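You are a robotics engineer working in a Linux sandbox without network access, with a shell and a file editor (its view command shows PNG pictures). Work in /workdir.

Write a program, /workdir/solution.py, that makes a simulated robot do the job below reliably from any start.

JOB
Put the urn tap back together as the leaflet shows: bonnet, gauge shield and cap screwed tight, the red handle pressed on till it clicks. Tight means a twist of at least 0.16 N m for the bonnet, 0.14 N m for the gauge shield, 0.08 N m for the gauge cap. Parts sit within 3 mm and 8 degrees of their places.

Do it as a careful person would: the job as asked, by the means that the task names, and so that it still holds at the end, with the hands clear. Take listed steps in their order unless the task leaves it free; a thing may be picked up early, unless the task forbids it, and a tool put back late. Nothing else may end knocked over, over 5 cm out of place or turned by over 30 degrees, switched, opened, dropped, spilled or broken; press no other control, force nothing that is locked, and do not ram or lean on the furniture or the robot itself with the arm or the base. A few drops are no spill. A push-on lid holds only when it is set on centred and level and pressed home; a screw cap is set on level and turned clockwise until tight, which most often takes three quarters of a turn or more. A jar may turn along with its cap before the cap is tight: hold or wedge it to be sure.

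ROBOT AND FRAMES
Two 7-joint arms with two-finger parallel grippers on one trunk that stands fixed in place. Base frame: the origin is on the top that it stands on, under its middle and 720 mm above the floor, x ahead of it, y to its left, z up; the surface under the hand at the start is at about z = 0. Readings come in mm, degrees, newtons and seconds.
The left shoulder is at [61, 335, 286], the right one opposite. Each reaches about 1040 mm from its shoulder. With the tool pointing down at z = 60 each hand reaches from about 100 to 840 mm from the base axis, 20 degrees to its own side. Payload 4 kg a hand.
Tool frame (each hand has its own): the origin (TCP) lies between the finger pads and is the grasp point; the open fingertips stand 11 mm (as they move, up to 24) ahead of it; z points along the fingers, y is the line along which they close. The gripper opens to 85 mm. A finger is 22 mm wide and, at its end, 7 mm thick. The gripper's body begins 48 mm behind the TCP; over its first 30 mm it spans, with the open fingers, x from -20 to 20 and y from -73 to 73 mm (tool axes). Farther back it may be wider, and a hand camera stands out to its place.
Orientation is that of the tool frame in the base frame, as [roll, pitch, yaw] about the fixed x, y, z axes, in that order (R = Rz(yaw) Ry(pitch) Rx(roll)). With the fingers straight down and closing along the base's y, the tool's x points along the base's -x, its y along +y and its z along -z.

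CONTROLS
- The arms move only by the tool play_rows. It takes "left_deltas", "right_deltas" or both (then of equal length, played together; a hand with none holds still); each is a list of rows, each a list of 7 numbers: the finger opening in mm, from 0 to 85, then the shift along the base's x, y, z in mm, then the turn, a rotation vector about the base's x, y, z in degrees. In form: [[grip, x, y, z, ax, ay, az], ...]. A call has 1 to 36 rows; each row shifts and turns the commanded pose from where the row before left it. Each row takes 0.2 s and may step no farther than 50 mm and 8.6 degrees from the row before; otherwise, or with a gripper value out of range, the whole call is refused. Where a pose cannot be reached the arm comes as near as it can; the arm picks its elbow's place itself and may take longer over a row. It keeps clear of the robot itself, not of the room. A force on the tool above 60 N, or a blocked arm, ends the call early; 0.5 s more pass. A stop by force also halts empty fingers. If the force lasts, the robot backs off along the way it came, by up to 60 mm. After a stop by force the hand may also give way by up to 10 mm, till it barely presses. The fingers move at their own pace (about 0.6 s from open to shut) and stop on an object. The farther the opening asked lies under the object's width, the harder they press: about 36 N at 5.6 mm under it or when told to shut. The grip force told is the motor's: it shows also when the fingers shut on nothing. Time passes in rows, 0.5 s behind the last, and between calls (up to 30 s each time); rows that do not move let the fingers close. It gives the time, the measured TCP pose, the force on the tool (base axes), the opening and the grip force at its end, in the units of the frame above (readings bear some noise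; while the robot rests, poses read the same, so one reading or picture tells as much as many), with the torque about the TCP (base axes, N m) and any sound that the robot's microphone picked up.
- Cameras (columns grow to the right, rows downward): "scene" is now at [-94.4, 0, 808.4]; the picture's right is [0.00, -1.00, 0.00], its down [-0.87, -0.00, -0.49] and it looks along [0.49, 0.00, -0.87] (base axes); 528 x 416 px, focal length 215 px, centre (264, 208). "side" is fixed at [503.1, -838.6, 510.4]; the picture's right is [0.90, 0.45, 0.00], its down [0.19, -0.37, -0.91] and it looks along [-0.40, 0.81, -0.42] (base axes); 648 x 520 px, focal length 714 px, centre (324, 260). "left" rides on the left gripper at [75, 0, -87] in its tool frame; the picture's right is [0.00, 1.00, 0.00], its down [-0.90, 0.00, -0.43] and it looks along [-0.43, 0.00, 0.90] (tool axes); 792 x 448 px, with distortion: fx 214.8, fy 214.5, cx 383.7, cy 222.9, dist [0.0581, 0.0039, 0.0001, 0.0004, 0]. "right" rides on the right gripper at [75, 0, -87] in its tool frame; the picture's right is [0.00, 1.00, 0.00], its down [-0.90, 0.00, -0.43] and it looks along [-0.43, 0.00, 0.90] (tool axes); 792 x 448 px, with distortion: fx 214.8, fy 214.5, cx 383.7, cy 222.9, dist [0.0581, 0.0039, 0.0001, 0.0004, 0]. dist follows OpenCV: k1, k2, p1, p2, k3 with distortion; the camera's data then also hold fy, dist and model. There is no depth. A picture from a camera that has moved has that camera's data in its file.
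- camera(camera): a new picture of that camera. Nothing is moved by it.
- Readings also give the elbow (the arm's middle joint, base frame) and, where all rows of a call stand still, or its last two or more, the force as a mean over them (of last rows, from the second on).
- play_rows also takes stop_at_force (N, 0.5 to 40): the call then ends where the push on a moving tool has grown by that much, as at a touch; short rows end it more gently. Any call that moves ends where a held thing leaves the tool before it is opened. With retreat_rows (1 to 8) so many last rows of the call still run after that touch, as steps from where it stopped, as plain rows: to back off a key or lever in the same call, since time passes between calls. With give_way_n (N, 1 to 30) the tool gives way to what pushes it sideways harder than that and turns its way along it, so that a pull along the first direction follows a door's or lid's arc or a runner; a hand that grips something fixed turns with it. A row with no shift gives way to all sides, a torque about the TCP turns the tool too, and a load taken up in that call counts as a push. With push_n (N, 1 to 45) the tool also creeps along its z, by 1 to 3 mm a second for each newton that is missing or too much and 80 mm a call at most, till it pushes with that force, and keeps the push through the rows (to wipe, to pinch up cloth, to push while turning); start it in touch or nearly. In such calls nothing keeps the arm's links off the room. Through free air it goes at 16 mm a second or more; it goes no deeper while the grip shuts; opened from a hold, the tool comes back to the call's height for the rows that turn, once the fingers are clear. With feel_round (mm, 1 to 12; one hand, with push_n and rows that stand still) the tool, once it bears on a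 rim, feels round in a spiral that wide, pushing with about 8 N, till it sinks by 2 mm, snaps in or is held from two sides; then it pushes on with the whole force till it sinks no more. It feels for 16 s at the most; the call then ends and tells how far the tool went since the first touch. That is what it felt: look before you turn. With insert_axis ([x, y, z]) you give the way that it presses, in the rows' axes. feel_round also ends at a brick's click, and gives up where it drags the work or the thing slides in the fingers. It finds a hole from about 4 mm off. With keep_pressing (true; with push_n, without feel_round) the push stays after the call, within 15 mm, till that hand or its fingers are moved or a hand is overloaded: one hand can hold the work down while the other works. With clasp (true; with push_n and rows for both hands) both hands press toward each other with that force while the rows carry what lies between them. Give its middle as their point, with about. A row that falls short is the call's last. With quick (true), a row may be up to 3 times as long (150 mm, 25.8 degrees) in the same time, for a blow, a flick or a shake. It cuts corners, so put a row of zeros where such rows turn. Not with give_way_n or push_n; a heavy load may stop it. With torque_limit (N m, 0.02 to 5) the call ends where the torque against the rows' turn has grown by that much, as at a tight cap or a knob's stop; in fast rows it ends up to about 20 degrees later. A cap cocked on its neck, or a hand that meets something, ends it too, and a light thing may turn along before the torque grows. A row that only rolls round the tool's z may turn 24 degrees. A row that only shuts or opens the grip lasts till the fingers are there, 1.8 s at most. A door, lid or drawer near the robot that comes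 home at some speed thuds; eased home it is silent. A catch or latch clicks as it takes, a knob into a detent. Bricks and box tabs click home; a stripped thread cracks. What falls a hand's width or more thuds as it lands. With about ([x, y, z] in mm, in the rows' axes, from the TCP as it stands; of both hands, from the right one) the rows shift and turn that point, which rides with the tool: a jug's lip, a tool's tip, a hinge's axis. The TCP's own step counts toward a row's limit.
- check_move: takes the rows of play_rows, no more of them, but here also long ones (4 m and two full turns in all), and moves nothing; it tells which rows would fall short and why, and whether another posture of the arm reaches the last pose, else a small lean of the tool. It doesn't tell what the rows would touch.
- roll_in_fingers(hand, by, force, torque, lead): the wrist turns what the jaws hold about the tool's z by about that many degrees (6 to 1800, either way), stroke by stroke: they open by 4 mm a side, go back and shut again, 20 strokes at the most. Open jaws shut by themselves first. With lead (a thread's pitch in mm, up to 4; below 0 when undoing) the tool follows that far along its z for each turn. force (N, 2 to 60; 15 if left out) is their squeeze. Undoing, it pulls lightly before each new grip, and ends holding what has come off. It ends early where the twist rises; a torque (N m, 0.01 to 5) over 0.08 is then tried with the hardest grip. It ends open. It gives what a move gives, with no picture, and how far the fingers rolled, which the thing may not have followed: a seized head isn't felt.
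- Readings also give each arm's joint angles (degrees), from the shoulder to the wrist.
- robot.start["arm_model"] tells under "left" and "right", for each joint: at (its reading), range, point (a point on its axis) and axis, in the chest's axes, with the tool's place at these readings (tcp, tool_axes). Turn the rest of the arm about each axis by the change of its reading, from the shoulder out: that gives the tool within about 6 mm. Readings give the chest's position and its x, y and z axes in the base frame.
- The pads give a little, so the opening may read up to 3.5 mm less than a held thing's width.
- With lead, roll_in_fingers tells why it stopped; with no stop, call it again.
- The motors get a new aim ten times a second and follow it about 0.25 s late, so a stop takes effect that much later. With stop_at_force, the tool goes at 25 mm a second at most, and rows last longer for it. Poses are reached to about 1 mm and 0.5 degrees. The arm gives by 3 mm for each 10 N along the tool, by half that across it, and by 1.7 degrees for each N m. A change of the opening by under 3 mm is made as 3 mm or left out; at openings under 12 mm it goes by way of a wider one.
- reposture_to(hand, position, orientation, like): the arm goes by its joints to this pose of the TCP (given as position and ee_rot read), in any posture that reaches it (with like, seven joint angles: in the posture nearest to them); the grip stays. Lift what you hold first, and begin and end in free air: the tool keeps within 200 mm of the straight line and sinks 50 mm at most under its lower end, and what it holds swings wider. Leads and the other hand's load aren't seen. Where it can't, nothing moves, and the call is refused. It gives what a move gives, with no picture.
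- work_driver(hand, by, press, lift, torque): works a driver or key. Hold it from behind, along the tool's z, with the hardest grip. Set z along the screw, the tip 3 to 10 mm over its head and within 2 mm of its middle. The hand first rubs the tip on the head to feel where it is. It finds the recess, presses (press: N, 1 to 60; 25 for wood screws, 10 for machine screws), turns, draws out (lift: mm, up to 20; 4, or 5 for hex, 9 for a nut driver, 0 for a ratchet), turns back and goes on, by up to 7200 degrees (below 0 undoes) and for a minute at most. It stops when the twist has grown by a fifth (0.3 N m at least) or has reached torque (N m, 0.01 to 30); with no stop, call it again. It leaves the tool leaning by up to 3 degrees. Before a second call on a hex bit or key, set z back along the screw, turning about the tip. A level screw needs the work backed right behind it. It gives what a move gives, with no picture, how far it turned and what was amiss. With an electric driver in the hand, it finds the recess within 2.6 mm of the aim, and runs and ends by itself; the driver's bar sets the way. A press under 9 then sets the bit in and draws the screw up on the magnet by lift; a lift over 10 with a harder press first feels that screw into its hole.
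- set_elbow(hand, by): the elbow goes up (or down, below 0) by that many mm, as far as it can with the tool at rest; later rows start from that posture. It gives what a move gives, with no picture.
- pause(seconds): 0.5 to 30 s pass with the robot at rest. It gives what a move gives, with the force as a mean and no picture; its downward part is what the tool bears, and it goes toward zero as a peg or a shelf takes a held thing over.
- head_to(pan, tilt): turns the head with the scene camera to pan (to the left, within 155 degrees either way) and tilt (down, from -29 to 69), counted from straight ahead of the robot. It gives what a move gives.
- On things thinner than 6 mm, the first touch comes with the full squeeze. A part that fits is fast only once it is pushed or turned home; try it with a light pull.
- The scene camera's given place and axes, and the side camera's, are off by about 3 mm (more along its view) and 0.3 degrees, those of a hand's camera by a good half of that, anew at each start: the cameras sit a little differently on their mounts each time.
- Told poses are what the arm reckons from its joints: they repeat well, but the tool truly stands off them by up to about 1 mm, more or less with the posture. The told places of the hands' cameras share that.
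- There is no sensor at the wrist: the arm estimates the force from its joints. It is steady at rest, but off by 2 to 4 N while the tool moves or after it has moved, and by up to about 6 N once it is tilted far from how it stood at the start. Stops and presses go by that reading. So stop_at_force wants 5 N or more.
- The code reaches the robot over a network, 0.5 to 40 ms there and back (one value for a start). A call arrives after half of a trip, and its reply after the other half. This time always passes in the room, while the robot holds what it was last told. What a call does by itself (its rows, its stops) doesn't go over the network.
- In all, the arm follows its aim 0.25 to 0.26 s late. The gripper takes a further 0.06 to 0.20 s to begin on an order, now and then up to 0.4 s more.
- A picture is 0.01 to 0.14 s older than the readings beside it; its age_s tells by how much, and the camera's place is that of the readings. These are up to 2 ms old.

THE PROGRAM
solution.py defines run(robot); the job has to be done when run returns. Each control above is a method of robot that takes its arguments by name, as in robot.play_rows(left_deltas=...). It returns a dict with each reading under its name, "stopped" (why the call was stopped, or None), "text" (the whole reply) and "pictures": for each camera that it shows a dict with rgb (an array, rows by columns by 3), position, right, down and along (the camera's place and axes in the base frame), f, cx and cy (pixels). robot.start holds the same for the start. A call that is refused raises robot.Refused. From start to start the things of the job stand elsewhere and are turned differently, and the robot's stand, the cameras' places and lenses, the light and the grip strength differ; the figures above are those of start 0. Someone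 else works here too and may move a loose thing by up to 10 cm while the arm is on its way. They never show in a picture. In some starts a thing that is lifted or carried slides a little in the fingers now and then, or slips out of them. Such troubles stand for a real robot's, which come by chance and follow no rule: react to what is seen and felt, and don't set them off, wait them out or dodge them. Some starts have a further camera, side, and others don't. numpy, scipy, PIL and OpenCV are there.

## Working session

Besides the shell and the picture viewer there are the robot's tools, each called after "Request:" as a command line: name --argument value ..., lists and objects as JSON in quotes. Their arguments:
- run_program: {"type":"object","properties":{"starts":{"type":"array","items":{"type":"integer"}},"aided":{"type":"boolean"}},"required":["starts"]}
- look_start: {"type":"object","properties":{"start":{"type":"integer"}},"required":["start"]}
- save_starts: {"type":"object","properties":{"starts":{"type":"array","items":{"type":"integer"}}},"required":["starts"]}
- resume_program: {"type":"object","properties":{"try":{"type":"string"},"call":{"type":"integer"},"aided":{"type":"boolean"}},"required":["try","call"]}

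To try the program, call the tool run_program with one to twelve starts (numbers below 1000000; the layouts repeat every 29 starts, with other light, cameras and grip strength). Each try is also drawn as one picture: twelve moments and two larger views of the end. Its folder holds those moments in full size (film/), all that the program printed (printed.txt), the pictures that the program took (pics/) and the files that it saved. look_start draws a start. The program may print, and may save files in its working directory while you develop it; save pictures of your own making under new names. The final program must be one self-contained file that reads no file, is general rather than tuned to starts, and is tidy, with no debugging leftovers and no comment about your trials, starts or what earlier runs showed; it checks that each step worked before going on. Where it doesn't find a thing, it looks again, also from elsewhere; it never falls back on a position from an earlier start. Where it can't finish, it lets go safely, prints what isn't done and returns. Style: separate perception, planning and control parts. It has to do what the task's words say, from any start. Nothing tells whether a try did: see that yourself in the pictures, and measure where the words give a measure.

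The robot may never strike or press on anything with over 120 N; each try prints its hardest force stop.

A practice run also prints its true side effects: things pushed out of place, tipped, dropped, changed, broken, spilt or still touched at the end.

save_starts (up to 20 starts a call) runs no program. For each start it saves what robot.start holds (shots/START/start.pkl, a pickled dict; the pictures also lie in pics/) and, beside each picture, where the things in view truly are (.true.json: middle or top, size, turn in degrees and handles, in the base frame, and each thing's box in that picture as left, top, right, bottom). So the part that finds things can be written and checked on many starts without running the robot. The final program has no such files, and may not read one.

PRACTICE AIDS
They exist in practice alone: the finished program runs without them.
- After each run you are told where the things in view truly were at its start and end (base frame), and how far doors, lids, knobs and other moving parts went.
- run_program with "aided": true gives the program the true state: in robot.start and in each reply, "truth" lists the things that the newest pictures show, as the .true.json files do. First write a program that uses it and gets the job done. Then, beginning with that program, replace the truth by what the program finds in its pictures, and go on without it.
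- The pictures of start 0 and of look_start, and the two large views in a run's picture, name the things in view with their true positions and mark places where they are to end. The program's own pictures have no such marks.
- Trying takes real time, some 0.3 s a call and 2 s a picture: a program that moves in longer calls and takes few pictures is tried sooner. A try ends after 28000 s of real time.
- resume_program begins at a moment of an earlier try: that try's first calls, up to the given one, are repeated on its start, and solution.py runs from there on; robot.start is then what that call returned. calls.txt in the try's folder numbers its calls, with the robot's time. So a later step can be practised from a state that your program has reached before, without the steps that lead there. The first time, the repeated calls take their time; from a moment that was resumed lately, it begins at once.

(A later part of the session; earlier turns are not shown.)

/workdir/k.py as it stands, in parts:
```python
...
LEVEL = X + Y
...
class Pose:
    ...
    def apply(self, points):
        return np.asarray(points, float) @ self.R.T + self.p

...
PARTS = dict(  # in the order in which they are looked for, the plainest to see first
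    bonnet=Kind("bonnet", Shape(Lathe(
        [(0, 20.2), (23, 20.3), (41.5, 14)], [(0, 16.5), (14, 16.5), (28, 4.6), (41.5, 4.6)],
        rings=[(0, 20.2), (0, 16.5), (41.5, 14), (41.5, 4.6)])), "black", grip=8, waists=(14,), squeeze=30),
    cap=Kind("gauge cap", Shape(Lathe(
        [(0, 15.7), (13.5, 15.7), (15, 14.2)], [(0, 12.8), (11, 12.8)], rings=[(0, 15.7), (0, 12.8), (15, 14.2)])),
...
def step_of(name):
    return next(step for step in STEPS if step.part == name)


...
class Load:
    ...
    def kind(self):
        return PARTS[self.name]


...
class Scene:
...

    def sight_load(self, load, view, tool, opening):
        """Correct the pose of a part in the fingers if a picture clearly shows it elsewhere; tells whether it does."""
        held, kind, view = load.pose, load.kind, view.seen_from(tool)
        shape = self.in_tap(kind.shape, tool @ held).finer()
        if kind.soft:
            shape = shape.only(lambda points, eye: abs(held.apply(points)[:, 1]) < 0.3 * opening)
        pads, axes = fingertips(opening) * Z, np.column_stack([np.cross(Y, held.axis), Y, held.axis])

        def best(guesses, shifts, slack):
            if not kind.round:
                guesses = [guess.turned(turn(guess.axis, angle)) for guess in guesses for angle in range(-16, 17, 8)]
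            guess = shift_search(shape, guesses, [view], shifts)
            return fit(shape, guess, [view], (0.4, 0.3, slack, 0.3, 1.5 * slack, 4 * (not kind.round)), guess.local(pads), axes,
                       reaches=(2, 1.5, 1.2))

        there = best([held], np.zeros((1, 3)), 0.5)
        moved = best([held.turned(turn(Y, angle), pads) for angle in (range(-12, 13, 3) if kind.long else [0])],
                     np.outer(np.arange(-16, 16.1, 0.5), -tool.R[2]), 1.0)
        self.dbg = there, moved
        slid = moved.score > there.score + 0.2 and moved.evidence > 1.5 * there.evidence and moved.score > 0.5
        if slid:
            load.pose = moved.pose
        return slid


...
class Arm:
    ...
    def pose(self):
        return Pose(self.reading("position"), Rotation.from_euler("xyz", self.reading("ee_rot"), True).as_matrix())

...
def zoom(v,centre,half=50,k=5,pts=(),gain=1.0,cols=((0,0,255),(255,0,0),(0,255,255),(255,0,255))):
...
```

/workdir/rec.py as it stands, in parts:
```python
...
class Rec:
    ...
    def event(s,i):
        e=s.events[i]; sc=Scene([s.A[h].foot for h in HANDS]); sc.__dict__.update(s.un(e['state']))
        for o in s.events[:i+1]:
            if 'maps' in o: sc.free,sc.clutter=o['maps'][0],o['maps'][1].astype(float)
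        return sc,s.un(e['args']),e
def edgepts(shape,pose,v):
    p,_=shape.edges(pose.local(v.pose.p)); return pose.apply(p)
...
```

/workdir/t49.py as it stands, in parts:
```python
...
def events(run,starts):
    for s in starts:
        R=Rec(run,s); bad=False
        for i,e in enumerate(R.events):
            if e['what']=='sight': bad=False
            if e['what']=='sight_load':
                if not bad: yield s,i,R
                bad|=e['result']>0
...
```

```bash
cd /workdir && sed -n '/=== seal/,$p' runs/039_start4/trace.txt | cut -c1-190 | sed -n '6,42p'; for s in 4 5 7 8 9 10 11 12 13; do echo == $s;  sed -n '/=== seal/,/=== tube/p' runs/039_start$s/trace.txt | grep -E "SIGHT_LOAD|SIGHT_TARGET" | cut -c1-190 | tail -n +2 | head -3; done
```

```text
392  653.2 >> take left cost 1.3 lean 0
393  653.2 PIC 58 left
393  653.2 E52 SIGHT 0.1s seal [ 147.  -196.8    4.4] tilt 0 yaw -0 TRUE [147.0, -197.0, 4.0] tilt 0 (n393)
394  655.3 l play (7, array([ 19.8, -71.7, -14.7]))  -> [ 147.9 -197.8   74.8] F [-2.4  0.5  1.8] w 27.5 0.1 q [68, 47, -22, 85, 20, 52, -21]   
395  655.3 PIC 59 left
395  655.3 E53 SIGHT 0.2s seal [ 147.  -196.9    3.6] tilt 0 yaw -0 TRUE [147.0, -197.0, 4.0] tilt 0 (n395)
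396  656.3 l play (1, array([ 0. , -0.1, -0.8]))  -> [ 147.7 -197.5   73.3] F [-2.   0.4  2.3] w 27.5 0.1 q [68, 47, -22, 85, 20, 52, -21]   
397  659.8 l play (15, array([  0.,   0., -45.])) {'stop_at_force': 6.0} -> [ 147.6 -197.5   28.3] F [-2.4  0.2  1.9] w 27.5 0.0 q [69, 51, -20, 86, 21, 47, -22]   
398  660.8 l play (1, array([0., 0., 0.]))  -> [ 147.6 -197.5   28.3] F [-2.1  0.2  2. ] w 12.4 16.9 q [69, 51, -20, 86, 21, 47, -22]   
399  661.5 l play (1, array([0., 0., 4.]))  -> [ 147.7 -197.2   32.3] F [-2.1  0.1  1.5] w 12.4 16.6 q [69, 51, -20, 86, 21, 47, -22]   
400  662.9 l play (4, array([ 0.,  0., 45.]))  -> [ 147.8 -196.9   77.9] F [0.4 1.5 0.5] w 12.4 16.5 q [68, 47, -22, 85, 20, 53, -20]   
402  666.0 l play (11, array([ 27.9,  42.7, 100. ]))  -> [ 175.3 -154.5  178. ] F [-0.6 -2.9  1.1] w 12.4 16.6 q [61, 35, -25, 86, 15, 62, -14]   
403  667.7 l play (6, array([  2.5, 128.2,   0. ]))  -> [177.6 -26.5 177.6] F [-2.3  0.   2.2] w 12.4 16.3 q [57, 20, -19, 110, 8, 52, -34]   
403  667.7 >> lower 
404  667.7 PIC 60 left
404  667.7 E54 SIGHT_LOAD 0.1s seal slid False 0.49 0.52 held [-0.6  0.  28.7] ax [ -0.3   0.  -57.3] | [177.1 -26.  152.9] tilt 0 yaw 29 TRUE [178.0, -26.0, 154.0] tilt 1 (n404)
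405  670.0 l play (8, array([ 52.4, -53.7, -30.1]))  -> [230.  -80.2 147.6] F [-1.2 -0.9  1.1] w 12.4 17.0 q [56, 30, -17, 100, 11, 52, -31]   
406  670.0 PIC 61 left
406  670.0 E55 SIGHT_LOAD 0.1s seal slid False 0.57 0.56 held [-0.6  0.  28.7] ax [ -0.3   0.  -57.3] | [229.5 -79.6 122.9] tilt 0 yaw 29 TRUE [230.0, -80.0, 123.0] tilt 1 (n406)
406  670.0 E56 SIGHT_TARGET 0.2s meets [229.  -79.6  90.4] rests [229.  -79.6  86.7] tap [229.7 -11.8   0.5]
407  671.1 l play (1, array([-0.6,  0. ,  0. ]))  -> [230.1 -80.2 147.9] F [-1.2 -0.9  1.4] w 12.4 16.2 q [56, 30, -17, 100, 11, 52, -31]   
408  672.3 l play (3, array([ -0.7,   0. , -17.3]))  -> [229.1 -80.2 130.4] F [-0.4  0.7  0.4] w 12.4 16.8 q [56, 32, -17, 101, 12, 49, -32]   
409  673.0 l play (1, array([ 0. ,  0. , -1.3])) {'stop_at_force': 6.0} -> [228.9 -80.4 129.3] F [-0.3  0.4  0.5] w 12.4 16.4 q [56, 32, -17, 101, 12, 49, -32]   
410  673.8 l play (1, array([ 0.3,  0.1, -1.7])) {'stop_at_force': 6.0} -> [229.2 -79.6 127.1] F [-0.5  0.   0. ] w 12.4 16.8 q [56, 32, -16, 102, 12, 48, -32]   
411  674.5 l play (1, array([ 0.1, -0.3, -1. ])) {'stop_at_force': 6.0} -> [229.1 -80.8 125.9] F [-0.4  0.9  0.2] w 12.4 16.1 q [56, 32, -16, 102, 12, 48, -32]   
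412  675.2 l play (1, array([ 0.2,  0.4, -1.3])) {'stop_at_force': 6.0} -> [229.4 -79.6 124.9] F [-1.1  0.8  0.6] w 12.4 16.8 q [56, 32, -16, 102, 12, 48, -32]   
413  676.0 l play (1, array([ 0. , -0.3, -1.8])) {'stop_at_force': 6.0} -> [229.4 -80.1 123.3] F [-1.3  0.7  0.5] w 12.4 16.2 q [56, 32, -16, 102, 12, 48, -32]   
414  676.9 l play (1, array([ 0. ,  0. , -1.7])) {'stop_at_force': 6.0} -> [229.4 -80.  121.2] F [-0.6  1.2 -0.2] w 12.4 16.6 q [56, 32, -16, 102, 12, 48, -32]   
415  678.8 l play (6, array([ 0. ,  0. , -5.8])) {'stop_at_force': 6.0} -> [229.6 -80.  117.9] F [-1.1  0.9  0.8] w 12.4 16.0 q [56, 33, -16, 102, 12, 47, -32] stopped in row 6 (left hand): 
416  678.8 PIC 62 left
416  678.8 E57 SIGHT_LOAD 0.1s seal slid False 0.54 0.53 held [-0.6  0.  28.7] ax [ -0.3   0.  -57.3] | [229.1 -79.4  93.2] tilt 0 yaw 29 TRUE [230.0, -80.0, 94.0] tilt 1 (n416)
417  679.9 l play (1, array([0., 0., 0.]))  -> [229.6 -80.1 117.8] F [-1.   0.6  0.2] w 22.3 0.1 q [56, 33, -16, 102, 12, 47, -32]   
418  680.9 l play (2, array([ 0.,  0., 12.]))  -> [229.5 -80.5 130.2] F [-0.9 -0.5 -0.2] w 22.3 0.0 q [56, 32, -16, 101, 11, 49, -32]   
418  680.9 >> inspect 
419  682.6 l play (1, array([0., 0., 0.]))  -> [229.5 -80.4 129.7] F [-0.9 -0.5  0. ] w 26.5 0.0 q [56, 32, -16, 101, 11, 49, -32]   
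421  683.4 l play (1, array([-0.7,  0.3,  0. ]))  -> [228.3 -80.2 129.8] F [-0.2 -0.6  0.4] w 26.5 0.0 q [56, 32, -16, 101, 11, 49, -33]   
422  684.6 l play (3, array([ 0. ,  0. , 17.1]))  -> [228.6 -80.2 147. ] F [0.2 0.2 1.2] w 26.5 0.1 q [56, 30, -17, 100, 11, 52, -32]   
== 4
406  670.0 E55 SIGHT_LOAD 0.1s seal slid False 0.57 0.56 held [-0.6  0.  28.7] ax [ -0.3   0.  -57.3] | [229.5 -79.6 122.9] tilt 0 yaw 29 TRUE [230.0, -80.0, 123.0] tilt 1 (n406)
406  670.0 E56 SIGHT_TARGET 0.2s meets [229.  -79.6  90.4] rests [229.  -79.6  86.7] tap [229.7 -11.8   0.5]
416  678.8 E57 SIGHT_LOAD 0.1s seal slid False 0.54 0.53 held [-0.6  0.  28.7] ax [ -0.3   0.  -57.3] | [229.1 -79.4  93.2] tilt 0 yaw 29 TRUE [230.0, -80.0, 94.0] tilt 1 (n416)
== 5
401  628.1 E50 SIGHT_LOAD 0.1s seal slid False 0.51 0.48 held [ 0.1 -0.  28.3] ax [ -0.1   0.  -57.3] | [229.6  -9.6 121.3] tilt 0 yaw -1 TRUE [229.0, -10.0, 122.0] tilt 0 (n401)
401  628.1 E51 SIGHT_TARGET 0.2s meets [229.7  -8.9  89.9] rests [229.7  -8.9  86.2] tap [230.5  58.8  -0.3]
418  641.5 E52 SIGHT_LOAD 0.1s seal slid False 0.69 0.70 held [ 0.1 -0.  28.3] ax [ -0.1   0.  -57.3] | [229.5  -8.7  90.7] tilt 0 yaw -1 TRUE [229.0, -9.0, 91.0] tilt 0 (n418)
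== 7
391  643.0 E53 SIGHT_LOAD 0.1s seal slid False 0.43 0.48 held [ 0.2  0.  28.4] ax [ -0.1  -0.  -57.3] | [230.7 -79.7 121.5] tilt 0 yaw 44 TRUE [231.0, -80.0, 122.0] tilt 2 (n391)
391  643.0 E54 SIGHT_TARGET 0.2s meets [228.7 -79.1  90.2] rests [228.7 -79.1  86.5] tap [229.6 -11.5   0.2]
408  656.6 E55 SIGHT_LOAD 0.1s seal slid False 0.60 0.58 held [ 0.2  0.  28.4] ax [ -0.1  -0.  -57.3] | [228.6 -79.1  90.2] tilt 0 yaw 44 TRUE [229.0, -79.0, 90.0] tilt 2 (n408)
== 8
342  561.6 E46 SIGHT_LOAD 0.1s seal slid False 0.61 0.66 held [-0.2 -0.  28.6] ax [  0.   -0.  -57.3] | [264.2  25.7 122.2] tilt 0 yaw 44 TRUE [264.0, 25.0, 123.0] tilt 1 (n342)
342  561.6 E47 SIGHT_TARGET 0.2s meets [264.4  26.9  90.2] rests [264.4  26.9  86.5] tap [265.   94.6   0.1]
359  575.3 E48 SIGHT_LOAD 0.1s seal slid False 0.57 0.47 held [-0.2 -0.  28.6] ax [  0.   -0.  -57.3] | [264.3  26.5  93.4] tilt 0 yaw 44 TRUE [265.0, 26.0, 94.0] tilt 1 (n359)
== 9
454  721.2 E61 SIGHT_LOAD 0.1s seal slid False 0.58 0.52 held [ 0.5 -0.  28.1] ax [ -0.2   0.  -57.3] | [229.2  62.8 121.1] tilt 0 yaw 29 TRUE [229.0, 62.0, 121.0] tilt 1 (n454)
454  721.2 E62 SIGHT_TARGET 0.2s meets [229.6  63.   90.5] rests [229.6  63.   86.8] tap [230.3 130.8   0.5]
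478  740.2 E63 SIGHT_LOAD 0.1s seal slid False 0.50 0.49 held [ 0.5 -0.  28.1] ax [ -0.2   0.  -57.3] | [229.   62.9  91.5] tilt 0 yaw 29 TRUE [229.0, 62.0, 92.0] tilt 1 (n478)
== 10
393  615.8 E51 SIGHT_LOAD 0.1s seal slid False 0.53 0.56 held [-0.1  0.  28.1] ax [  0.3  -0.  -57.3] | [229.4 -79.4 121.7] tilt 0 yaw 29 TRUE [229.0, -80.0, 122.0] tilt 0 (n393)
393  615.8 E52 SIGHT_TARGET 0.2s meets [229.8 -79.3  89.8] rests [229.8 -79.3  86.1] tap [230.3 -11.5  -0.2]
417  634.9 E53 SIGHT_LOAD 0.1s seal slid False 0.53 0.54 held [-0.1  0.  28.1] ax [  0.3  -0.  -57.3] | [229.7 -79.5  93.5] tilt 0 yaw 29 TRUE [230.0, -80.0, 94.0] tilt 1 (n417)
== 11
386  601.0 E47 SIGHT_LOAD 0.1s seal slid False 0.62 0.51 held [-0.1 -0.  27.6] ax [  0.1  -0.  -57.3] | [229.1  -8.2 120.9] tilt 0 yaw 44 TRUE [229.0, -9.0, 121.0] tilt 0 (n386)
386  601.0 E48 SIGHT_TARGET 0.2s meets [229.4  -8.5  90.6] rests [229.4  -8.5  86.9] tap [230.2  59.4   0.6]
410  619.8 E49 SIGHT_LOAD 0.1s seal slid False 0.63 0.59 held [-0.1 -0.  27.6] ax [  0.1  -0.  -57.3] | [229.1  -8.3  90.7] tilt 0 yaw 44 TRUE [230.0, -9.0, 91.0] tilt 0 (n410)
== 12
379  599.9 E47 SIGHT_LOAD 0.1s seal slid False 0.44 0.61 held [ 1.   0.  28.9] ax [ -0.2  -0.  -57.3] | [263.3  27.3 122.2] tilt 0 yaw 14 TRUE [264.0, 27.0, 122.0] tilt 0 (n379)
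379  599.9 E48 SIGHT_TARGET 0.2s meets [264.5  26.4  90.1] rests [264.5  26.4  86.4] tap [265.2  94.2   0.1]
396  613.5 E49 SIGHT_LOAD 0.1s seal slid False 0.71 0.67 held [ 1.   0.  28.9] ax [ -0.2  -0.  -57.3] | [264.7  25.8  90.9] tilt 0 yaw 14 TRUE [265.0, 26.0, 91.0] tilt 0 (n396)
== 13
539  870.7 E73 SIGHT_LOAD 0.1s seal slid False 0.42 0.49 held [ 0.5 -0.  29.1] ax [ -0.   -0.  -57.3] | [229.7 -79.8 122.2] tilt 0 yaw -0 TRUE [230.0, -80.0, 122.0] tilt 2 (n539)
539  870.7 E74 SIGHT_TARGET 0.2s meets [229.2 -78.7  89.5] rests [229.2 -78.7  85.8] tap [230.  -10.4  -0.6]
556  884.2 E75 SIGHT_LOAD 0.1s seal slid False 0.54 0.51 held [ 0.5 -0.  29.1] ax [ -0.   -0.  -57.3] | [229.2 -78.   89.7] tilt 0 yaw -0 TRUE [229.0, -79.0, 90.0] tilt 2 (n556)
```

```bash
cd /workdir && cat > t67.py <<'E'
from rec import *
ims=[]
for s,evs in ((4,(55,57,58)),(8,(46,48,49)),(10,(51,53,54))):
    R=Rec(39,s)
    for i in evs:
        sc,a,e=R.event(i)
        if e['what']=='sight_load':
            load,v,tool,op=a; P=tool@load.pose
            ims.append(zoom(v,P.apply(4*Z),(32,32),6.5,[edgepts(load.kind.shape,P,v)[::3]]))
        else:
            st,vs=a; ims.append(zoom(vs[0],sc.tap.apply([st.x,0,90]),(32,32),6.5))
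cv2.imwrite('v/a.png',np.vstack([np.hstack(ims[i:i+3]) for i in (0,3,6)]))
E
python t67.py; sed -n '/=== seal/,$p' runs/039_start4/trace.txt | grep -E "SIGHT_LOAD" | cut -c1-190
```

```text
404  667.7 E54 SIGHT_LOAD 0.1s seal slid False 0.49 0.52 held [-0.6  0.  28.7] ax [ -0.3   0.  -57.3] | [177.1 -26.  152.9] tilt 0 yaw 29 TRUE [178.0, -26.0, 154.0] tilt 1 (n404)
406  670.0 E55 SIGHT_LOAD 0.1s seal slid False 0.57 0.56 held [-0.6  0.  28.7] ax [ -0.3   0.  -57.3] | [229.5 -79.6 122.9] tilt 0 yaw 29 TRUE [230.0, -80.0, 123.0] tilt 1 (n406)
416  678.8 E57 SIGHT_LOAD 0.1s seal slid False 0.54 0.53 held [-0.6  0.  28.7] ax [ -0.3   0.  -57.3] | [229.1 -79.4  93.2] tilt 0 yaw 29 TRUE [230.0, -80.0, 94.0] tilt 1 (n416)
447  716.0 E60 SIGHT_LOAD 0.1s seal slid False 0.30 0.30 held [-0.1  0.  29.6] ax [ -1.5   0.  -57.3] | [176.7 -26.4 152.9] tilt 0 yaw -91 TRUE [177.0, -27.0, 153.0] tilt 23 (n447)
449  718.3 E61 SIGHT_LOAD 0.1s seal slid False 0.33 0.33 held [-0.1  0.  29.6] ax [ -1.5   0.  -57.3] | [228.9 -79.5 122.6] tilt 0 yaw -91 TRUE [230.0, -80.0, 123.0] tilt 23 (n449)
460  727.5 E63 SIGHT_LOAD 0.1s seal slid False 0.50 0.47 held [-0.1  0.  29.6] ax [ -1.5   0.  -57.3] | [229.1 -79.3  92. ] tilt 0 yaw -91 TRUE [230.0, -80.0, 92.0] tilt 23 (n460)
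543  845.2 E71 SIGHT_LOAD 0.1s seal slid False 0.66 0.62 held [-5.9 -0.  19.4] ax [57.3 -0.  -0.1] | [ 97.1 119.5  55.4] tilt 90 yaw 133 TRUE [97.0, 120.0, 56.0] tilt 90 (n543)
547  849.6 E72 SIGHT_LOAD 0.1s seal slid False 0.62 0.61 held [-5.9 -0.  19.4] ax [57.3 -0.  -0.1] | [139.9 160.3  41.5] tilt 90 yaw 43 TRUE [140.0, 160.0, 43.0] tilt 90 (n547)
568  888.4 E75 SIGHT_LOAD 0.1s seal slid False 0.67 0.71 held [ 2.2  0.  26.7] ax [ 37.   -0.  -43.8] | [164.8 182.9  40.6] tilt 90 yaw 43 TRUE [165.0, 184.0, 41.0] tilt 90 (n568)
573  896.3 E76 SIGHT_LOAD 0.1s seal slid False 0.78 0.80 held [ 2.2  0.  26.7] ax [ 37.   -0.  -43.8] | [409.1 219.3  46.6] tilt 0 yaw 13 TRUE [409.0, 219.0, 47.0] tilt 1 (n573)
595  931.6 E79 SIGHT_LOAD 0.1s seal slid False 0.63 0.53 held [ 0.6  0.  28.7] ax [  0.1   0.  -57.3] | [175.8 -25.5 152.2] tilt 0 yaw -93 TRUE [177.0, -26.0, 153.0] tilt 1 (n595)
597  933.9 E80 SIGHT_LOAD 0.1s seal slid False 0.58 0.51 held [ 0.6  0.  28.7] ax [  0.1   0.  -57.3] | [228.8 -79.3 122.1] tilt 0 yaw -93 TRUE [229.0, -80.0, 123.0] tilt 1 (n597)
608  943.5 E82 SIGHT_LOAD 0.1s seal slid False 0.31 0.51 held [ 0.6  0.  28.7] ax [  0.1   0.  -57.3] | [229.  -79.3  91.6] tilt 0 yaw -93 TRUE [230.0, -80.0, 93.0] tilt 13 (n608)
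638  980.7 E85 SIGHT_LOAD 0.1s seal slid False 0.20 0.20 held [ 0.4 -0.  30.2] ax [ -0.9   0.  -57.3] | [176.2 -26.1 152.9] tilt 0 yaw -91 TRUE [177.0, -27.0, 153.0] tilt 24 (n638)
640  983.0 E86 SIGHT_LOAD 0.1s seal slid False 0.20 0.21 held [ 0.4 -0.  30.2] ax [ -0.9   0.  -57.3] | [228.8 -79.2 122.4] tilt 0 yaw -91 TRUE [229.0, -80.0, 123.0] tilt 24 (n640)
671 1007.8 E88 SIGHT_LOAD 0.1s seal slid False 0.24 0.43 held [ 0.4 -0.  30.2] ax [ -0.9   0.  -57.3] | [228.7 -79.7  91.5] tilt 0 yaw -91 TRUE [229.0, -80.0, 92.0] tilt 24 (n671)
702 1045.8 E91 SIGHT_LOAD 0.1s seal slid False 0.35 0.36 held [ 0.3 -0.  30.2] ax [  0.5   0.  -57.3] | [176.1 -25.8 153. ] tilt 0 yaw -91 TRUE [177.0, -26.0, 154.0] tilt 27 (n702)
704 1048.1 E92 SIGHT_LOAD 0.1s seal slid False 0.31 0.42 held [ 0.3 -0.  30.2] ax [  0.5   0.  -57.3] | [228.7 -79.9 122.2] tilt 0 yaw -91 TRUE [229.0, -80.0, 123.0] tilt 27 (n704)
721 1062.0 E94 SIGHT_LOAD 0.1s seal slid False 0.38 0.53 held [ 0.3 -0.  30.2] ax [  0.5   0.  -57.3] | [228.5 -79.4  90.3] tilt 0 yaw -91 TRUE [229.0, -80.0, 91.0] tilt 27 (n721)
752 1099.0 E97 SIGHT_LOAD 0.1s seal slid False 0.24 0.32 held [-0.2 -0.  29.3] ax [ -1.3  -0.  -57.3] | [176.1 -26.1 152.8] tilt 0 yaw -91 TRUE [177.0, -27.0, 153.0] tilt 27 (n752)
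754 1101.3 E98 SIGHT_LOAD 0.1s seal slid False 0.29 0.31 held [-0.2 -0.  29.3] ax [ -1.3  -0.  -57.3] | [228.1 -80.2 122.1] tilt 0 yaw -91 TRUE [229.0, -81.0, 122.0] tilt 27 (n754)
765 1110.6 E100 SIGHT_LOAD 0.1s seal slid False 0.35 0.52 held [-0.2 -0.  29.3] ax [ -1.3  -0.  -57.3] | [228.6 -79.9  93. ] tilt 1 yaw -91 TRUE [230.0, -81.0, 93.0] tilt 27 (n765)
```

View /workdir/v/a.png

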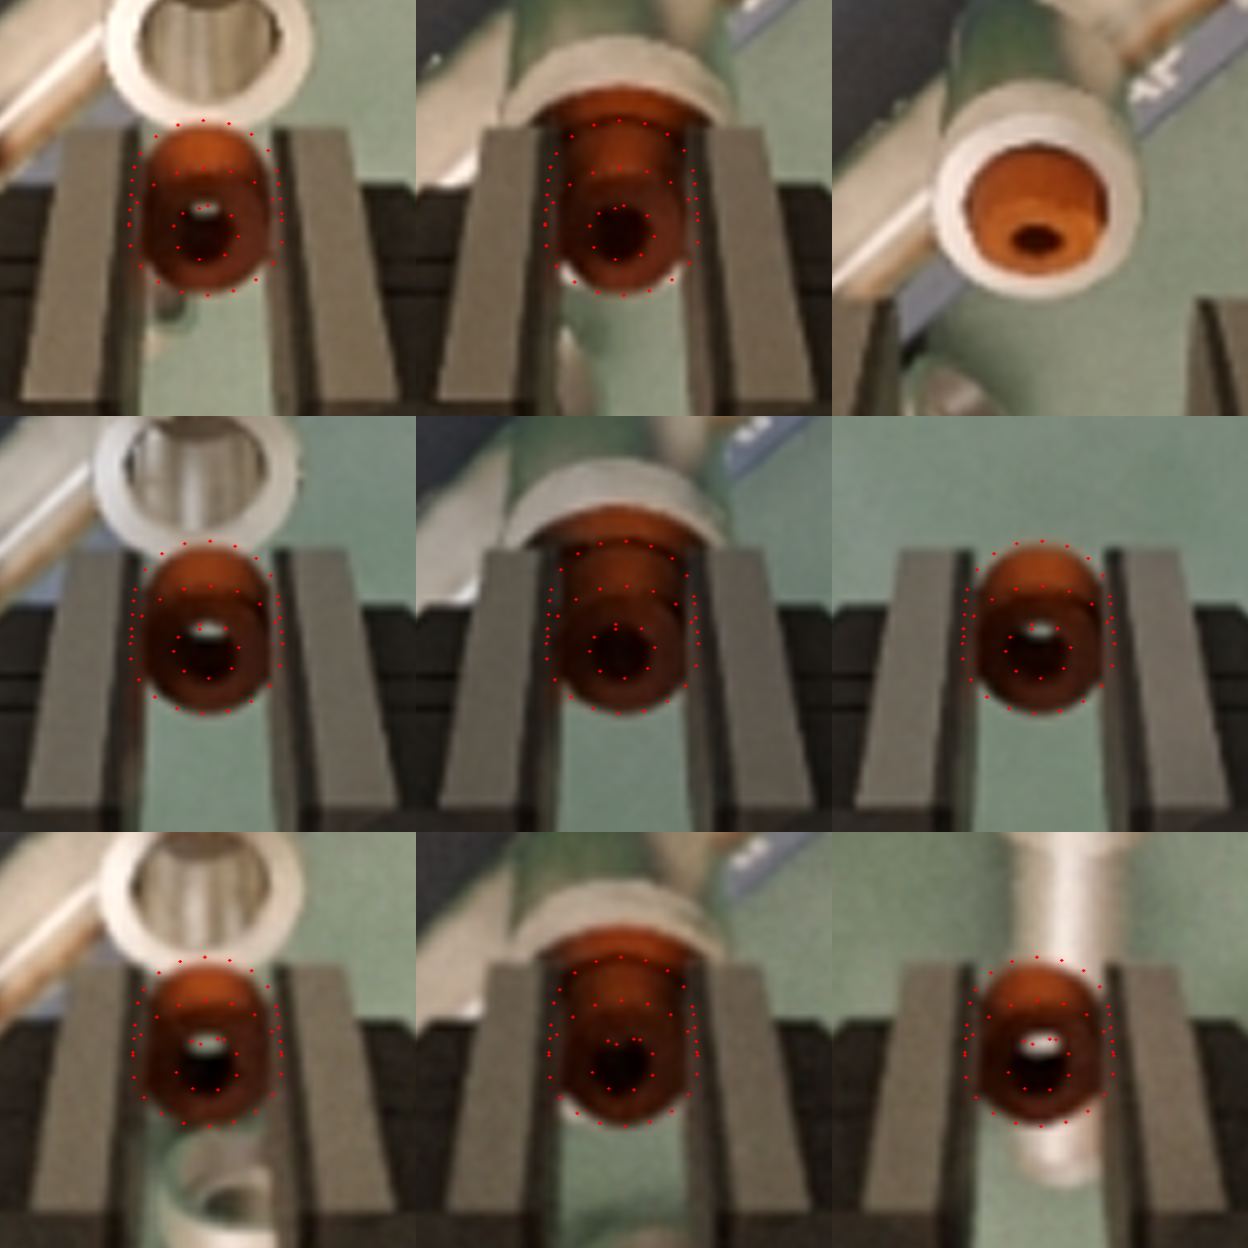

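```bash
cd /workdir && cat > t68.py <<'E'
from rec import *
import re
rows=[]
for d in sorted(glob.glob('runs/03[49]_start*/rec.pkl')):
    run,s=int(d[5:8]),int(d.split('start')[1].split('/')[0]); R=Rec(run,s); R.pics=None
    last=R.events[-1]['truth']
    def un(x): return R.un(x)
    # true sockets
    W=[last[PARTS[n].label]['centre'][:2] for n in ('cup','stem','bonnet','handle') if PARTS[n].label in last and last[PARTS[n].label]['centre'][2]>60]
    N=[last[PARTS[n].label]['centre'][:2] for n in ('tube','shield','cap') if PARTS[n].label in last and last[PARTS[n].label]['centre'][2]>100]
    W=np.mean(W,0); 
    if not N: N=[W+[-0.85,-67.9]]
    N=np.mean(N,0); W,N=(W+N+[.85,67.9])/2,(W+N-[.85,67.9])/2
    for i,e in enumerate(R.events):
        if e['what']!='sight_target' or R.events[i+1]['what']!='sight_load': continue
        st=step_of(e['args'][0][1]); meets,rests=e['result']; k=PARTS[st.part]
        D=[]
        for j in (i-2,i-1):
            x=R.events[j]; load=un(x['args'][0]); tool=un(x['args'][2]); t=x['truth'][k.label]
            D.append(np.array(t['centre'])-(tool@load.pose).apply(k.middle))
        x=R.events[i+1]; load=un(x['args'][0]); tool=un(x['args'][2]); t=x['truth'][k.label]; P=(tool@load.pose)
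        D.append(np.array(t['centre'])-P.apply(k.middle))
        if t['tilt']>8: continue
        sock=np.array([*(N if st.x else W),0]); ds=(sock-rests)*LEVEL
        err=(np.mean(D[:2],0)-ds)@tool.R
        rows.append((run,s,st.part,err[0],err[1],np.mean(D,0)[2],P.p[2]-rests[2],*((P.p-meets)@tool.R)[:2],load.pose.p[0]))
for n in PARTS:
    a=np.array([r[3:] for r in rows if r[2]==n]); print(n,len(a),'err mean',a[:,:3].mean(0),'sd',a[:,:3].std(0))
    print('    ',' '.join('%d:%.1f,%.1f(%.0f)'%(r[1],r[3],r[4],r[6]) for r in rows if r[2]==n and not (r[0]==34 and r[1]==6 and n=='tube')))
E
python t68.py
```

```text
bonnet 15 err mean [-0.19  0.13  0.14] sd [0.44 0.48 0.33]
     0:0.3,0.2(0) 1:0.4,-0.4(0) 2:-0.2,0.3(0) 24:-0.3,0.1(1) 25:-0.5,0.3(0) 6:-1.4,-0.4(0) 10:0.5,0.5(0) 11:0.1,0.4(-0) 13:-0.1,0.2(0) 24:-0.5,0.8(0) 4:-0.4,-0.0(1) 5:-0.3,0.5(0) 7:-0.1,0.8(1) 8:-0.3,-0.3(0) 9:-0.2,-1.1(-0)
cap 11 err mean [-0.09 -0.25  0.22] sd [0.35 0.43 0.39]
     0:-0.5,-0.1(1) 1:-0.1,-0.2(0) 2:0.5,-0.8(0) 25:0.0,-0.3(-1) 10:0.0,-0.5(1) 11:-0.3,-0.6(0) 13:-0.3,0.0(0) 5:-0.3,0.8(-0) 7:0.2,-0.0(-1) 8:0.5,-0.1(0) 9:-0.6,-0.8(-0)
cup 14 err mean [-0.15  0.08 -0.21] sd [0.48 0.49 0.8 ]
     0:-0.2,-0.1(0) 1:-0.5,0.3(-0) 2:1.0,-0.4(0) 24:-0.0,0.8(0) 25:-0.3,0.4(-0) 10:0.7,-0.2(-1) 11:-0.7,0.1(0) 13:-0.3,0.6(-0) 24:-0.0,0.9(-0) 4:-0.3,0.5(-0) 5:0.1,-0.2(-1) 7:-0.9,-0.6(2) 8:-0.5,-0.3(-0) 9:-0.2,-0.7(-0)
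handle 23 err mean [0.07 0.25 0.55] sd [0.49 0.48 0.4 ]
     0:0.6,-0.3(-0) 1:-0.3,0.0(0) 2:0.1,0.1(-1) 25:0.6,0.1(-1) 6:0.3,0.0(-0) 10:-0.0,-0.6(1) 11:0.4,0.5(0) 13:0.8,0.8(-0) 13:-0.8,0.6(0) 24:-0.6,1.1(0) 24:-0.6,1.1(0) 24:0.4,0.5(9) 24:0.4,0.6(-2) 24:-0.0,0.5(-0) 24:0.2,0.4(-0) 24:-0.1,0.2(-0) 24:0.4,0.7(0) 24:-1.2,0.9(-0) 4:0.3,-0.3(-0) 5:0.4,-0.3(-0) 7:-0.1,-0.2(-1) 8:0.6,-0.2(-0) 9:-0.0,-0.4(0)
seal 15 err mean [-0.09  0.25  0.19] sd [0.38 0.38 0.32]
     0:-0.2,0.0(0) 1:-0.6,-0.0(0) 2:0.3,-0.1(1) 25:-0.1,0.1(1) 6:-1.1,0.8(1) 10:0.2,0.1(3) 10:0.2,-0.2(0) 11:0.0,0.2(-0) 13:0.4,0.1(-0) 4:0.1,0.5(2) 5:-0.5,0.4(0) 7:0.0,0.1(-0) 8:0.1,1.3(3) 8:-0.3,0.6(0) 9:-0.1,-0.1(1)
stem 17 err mean [ 0.04  0.17 -0.27] sd [0.37 0.76 0.36]
     0:0.3,-0.4(13) 0:0.2,-0.3(0) 1:0.2,-0.5(-0) 2:0.3,1.7(-0) 24:-0.1,0.2(0) 25:0.1,-0.6(0) 6:0.2,0.1(0) 10:0.2,1.1(-0) 11:-1.1,0.3(0) 13:-0.5,0.5(0) 24:-0.2,1.9(0) 4:0.3,-0.3(14) 4:0.4,0.4(0) 5:0.3,-0.6(0) 7:-0.1,0.1(0) 8:0.1,0.2(0) 9:0.4,-0.8(0)
shield 14 err mean [0.33 0.15 0.86] sd [0.45 0.47 0.3 ]
     0:0.7,0.1(-1) 1:0.1,0.5(115) 1:0.1,0.3(114) 1:-0.3,0.6(114) 1:0.7,-0.1(0) 2:0.7,-0.4(-0) 25:0.4,0.3(-0) 10:0.1,0.0(-0) 11:0.8,-0.2(-1) 13:-0.8,0.4(-1) 5:0.2,-0.9(1) 7:0.4,0.8(-0) 8:0.7,0.9(-1) 9:0.8,-0.1(-1)
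spring 15 err mean [-0.38  0.1  -0.03] sd [0.82 0.8  0.47]
     0:0.2,-0.3(-0) 1:-0.8,-0.8(0) 2:1.5,-1.4(-1) 24:-1.5,0.1(-1) 25:-0.8,0.3(0) 6:-0.4,-0.3(-0) 10:-0.3,1.8(-1) 11:1.4,0.0(0) 13:-1.0,0.4(-0) 24:-0.9,1.6(0) 4:-0.3,-0.3(0) 5:-1.0,0.1(-0) 7:-1.1,0.4(0) 8:-0.5,0.2(-0) 9:-0.2,-0.4(-1)
tube 41 err mean [-0.19  0.57  0.79] sd [0.41 0.41 0.96]
     0:-0.1,-0.3(0) 1:0.1,0.4(-1) 2:-1.1,0.5(5) 2:-0.6,0.4(0) 25:0.2,0.0(0) 10:-0.3,0.5(0) 11:-0.2,0.3(0) 13:0.3,0.2(0) 5:-1.3,0.5(1) 7:-0.2,0.8(-0) 8:-0.8,0.0(0) 9:-0.1,0.6(0)
```

```bash
cd /workdir && grep -B9 -E "TROUBLE in assemble (the fingers did not|it has slipped)" runs/039_start4/trace.txt | cut -c1-200 | grep -vE "PIC|check_move"
```

```text
782 1128.7 >> assemble =================== seal
782 1128.7 >> take_back 
784 1131.6 l play (6, array([ 0. ,  0. , 83.1]))  -> [ 190.5 -143.7  230.3] F [-0.2 -0.4  0.3] w 26.5 0.1 q [58, 31, -27, 83, 14, 70, -146]   
785 1135.4 l play (16, array([-14.2, 118.2,   0. ]))  -> [176.8 -26.  230.4] F [-0.4 -1.2  2. ] w 26.5 0.0 q [29, 24, -59, 104, 23, 64, -50]   
786 1136.9 l play (5, array([  0. ,   0. , -53.1]))  -> [176.1 -26.  177.1] F [-1.   0.4  1.9] w 26.5 0.0 q [32, 28, -56, 110, 28, 56, -55]   
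787 1138.8 l play (7, array([ 52.5, -53.4, -30. ]))  -> [228.5 -79.7 146.9] F [-0.1  0.3  0.3] w 26.5 0.0 q [36, 38, -50, 100, 34, 58, -53]   
788 1141.2 l play (9, array([  0. ,   0. , -26.1])) {'stop_at_force': 6.0} -> [228.3 -79.4 120.8] F [0.4 0.5 2.4] w 26.5 0.1 q [37, 40, -48, 102, 36, 54, -55]   
789 1142.9 l play (1, array([0., 0., 0.]))  -> [228.5 -79.3 121.1] F [1.  0.8 2.4] w 8.8 0.3 q [37, 40, -48, 102, 36, 54, -55]   
789 1142.9 !! TROUBLE in take_back the fingers did not close on it
789 1142.9 !! TROUBLE in assemble the fingers did not close on it
--
803 1157.2 >> take_back 
805 1159.8 l play (4, array([ 0. ,  0. , 53.1]))  -> [294.6 -42.7 230.7] F [-1.8 -0.6  0.8] w 25.9 0.1 q [14, 48, -83, 92, 48, 83, 49]   
806 1163.5 l play (16, array([-117.8,   16.9,    0. ]))  -> [176.  -26.1 230. ] F [-0.5  0.3  0.4] w 25.9 0.1 q [29, 24, -60, 104, 24, 65, -51]   
807 1165.1 l play (5, array([  0. ,   0. , -53.1]))  -> [176.7 -26.  176.7] F [-0.9  0.5  1.9] w 25.9 0.1 q [32, 28, -55, 110, 28, 56, -55]   
808 1167.8 l play (7, array([ 50.9, -49.5, -30. ]))  -> [227.1 -75.6 147.4] F [-1.2 -0.2  0.2] w 25.9 0.0 q [35, 38, -50, 101, 34, 58, -53]   
809 1170.5 l play (11, array([  0. ,   0. , -30.4])) {'stop_at_force': 6.0} -> [226.7 -75.9 117.6] F [-1.2  0.1  2.8] w 25.9 0.1 q [37, 40, -48, 103, 37, 53, -55]   
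810 1171.5 l play (1, array([0., 0., 0.]))  -> [226.4 -76.5 118.1] F [-2.3 -1.1  3.7] w 11.2 9.8 q [37, 40, -48, 103, 37, 53, -55]   
811 1172.5 l play (4, array([ 0.,  0., 10.]))  -> [227.  -75.7 125.6] F [-1.9 -0.1  1.6] w 7.9 0.0 q [37, 39, -48, 102, 36, 54, -54] stopped in row 4 (left hand): the held thing left the tool; the com
811 1172.5 !! TROUBLE in take_back it has slipped out of the fingers
811 1172.5 !! TROUBLE in assemble it has slipped out of the fingers
--
826 1187.8 >> assemble =================== seal
826 1187.8 >> take_back 
828 1191.6 l play (6, array([ 0. ,  0. , 83.1]))  -> [ 190.8 -143.9  229. ] F [-1.1 -0.2  3. ] w 25.9 0.0 q [59, 31, -25, 83, 13, 69, -145]   
829 1195.3 l play (16, array([-14.2, 118.2,   0. ]))  -> [177.5 -25.7 229.8] F [-0.5 -1.2  1.3] w 25.9 0.0 q [30, 23, -56, 105, 22, 64, -49]   
830 1196.8 l play (5, array([  0. ,   0. , -53.1]))  -> [176.6 -25.7 175.8] F [-1.2 -0.5  2.1] w 25.9 0.1 q [33, 28, -53, 110, 27, 56, -54]   
831 1198.8 l play (7, array([ 52.5, -53.3, -30. ]))  -> [229.3 -78.9 146.4] F [-1.4  0.3  1.8] w 25.9 0.0 q [37, 37, -47, 100, 32, 57, -51]   
832 1201.1 l play (9, array([  0. ,   0. , -26.2])) {'stop_at_force': 6.0} -> [229.1 -79.3 119.2] F [-2.2  0.7  2.5] w 25.9 0.0 q [38, 40, -46, 102, 35, 54, -54]   
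833 1202.1 l play (1, array([0., 0., 0.]))  -> [229.2 -79.3 120.7] F [-1.7  1.4  3.6] w 7.9 0.2 q [38, 40, -46, 102, 35, 54, -54]   
833 1202.1 !! TROUBLE in take_back the fingers did not close on it
833 1202.1 !! TROUBLE in assemble the fingers did not close on it
--
847 1216.4 >> assemble =================== seal
847 1216.4 >> take_back 
849 1219.2 l play (4, array([ 0. ,  0. , 53.1]))  -> [294.7 -42.4 229.4] F [-1.3  0.1  0.7] w 25.9 0.1 q [14, 47, -82, 92, 47, 82, 50]   
850 1222.9 l play (16, array([-117.8,   16.9,    0. ]))  -> [177.  -25.7 229.4] F [-0.5 -0.1  1. ] w 25.9 0.0 q [30, 23, -57, 104, 22, 64, -49]   
851 1224.4 l play (5, array([  0. ,   0. , -53.1]))  -> [176.7 -26.2 175.7] F [-1.   1.5  2.2] w 25.9 0.1 q [33, 28, -54, 110, 28, 56, -54]   
852 1226.4 l play (7, array([ 49.1, -56.5, -30. ]))  -> [225.3 -83.2 146. ] F [-0.3 -0.1  2.4] w 25.9 0.0 q [38, 38, -48, 100, 32, 58, -52]   
853 1228.7 l play (9, array([  0. ,   0. , -24.9])) {'stop_at_force': 6.0} -> [225.7 -82.9 120.7] F [-0.5  0.6  2.3] w 25.9 0.1 q [38, 40, -47, 101, 36, 54, -54]   
854 1229.9 l play (1, array([0., 0., 0.]))  -> [228.  -81.2 122.2] F [2.6 1.7 2.7] w 8.8 1.4 q [38, 40, -47, 101, 35, 55, -54]   
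854 1229.9 !! TROUBLE in take_back the fingers did not close on it
854 1229.9 !! TROUBLE in assemble the fingers did not close on it
```

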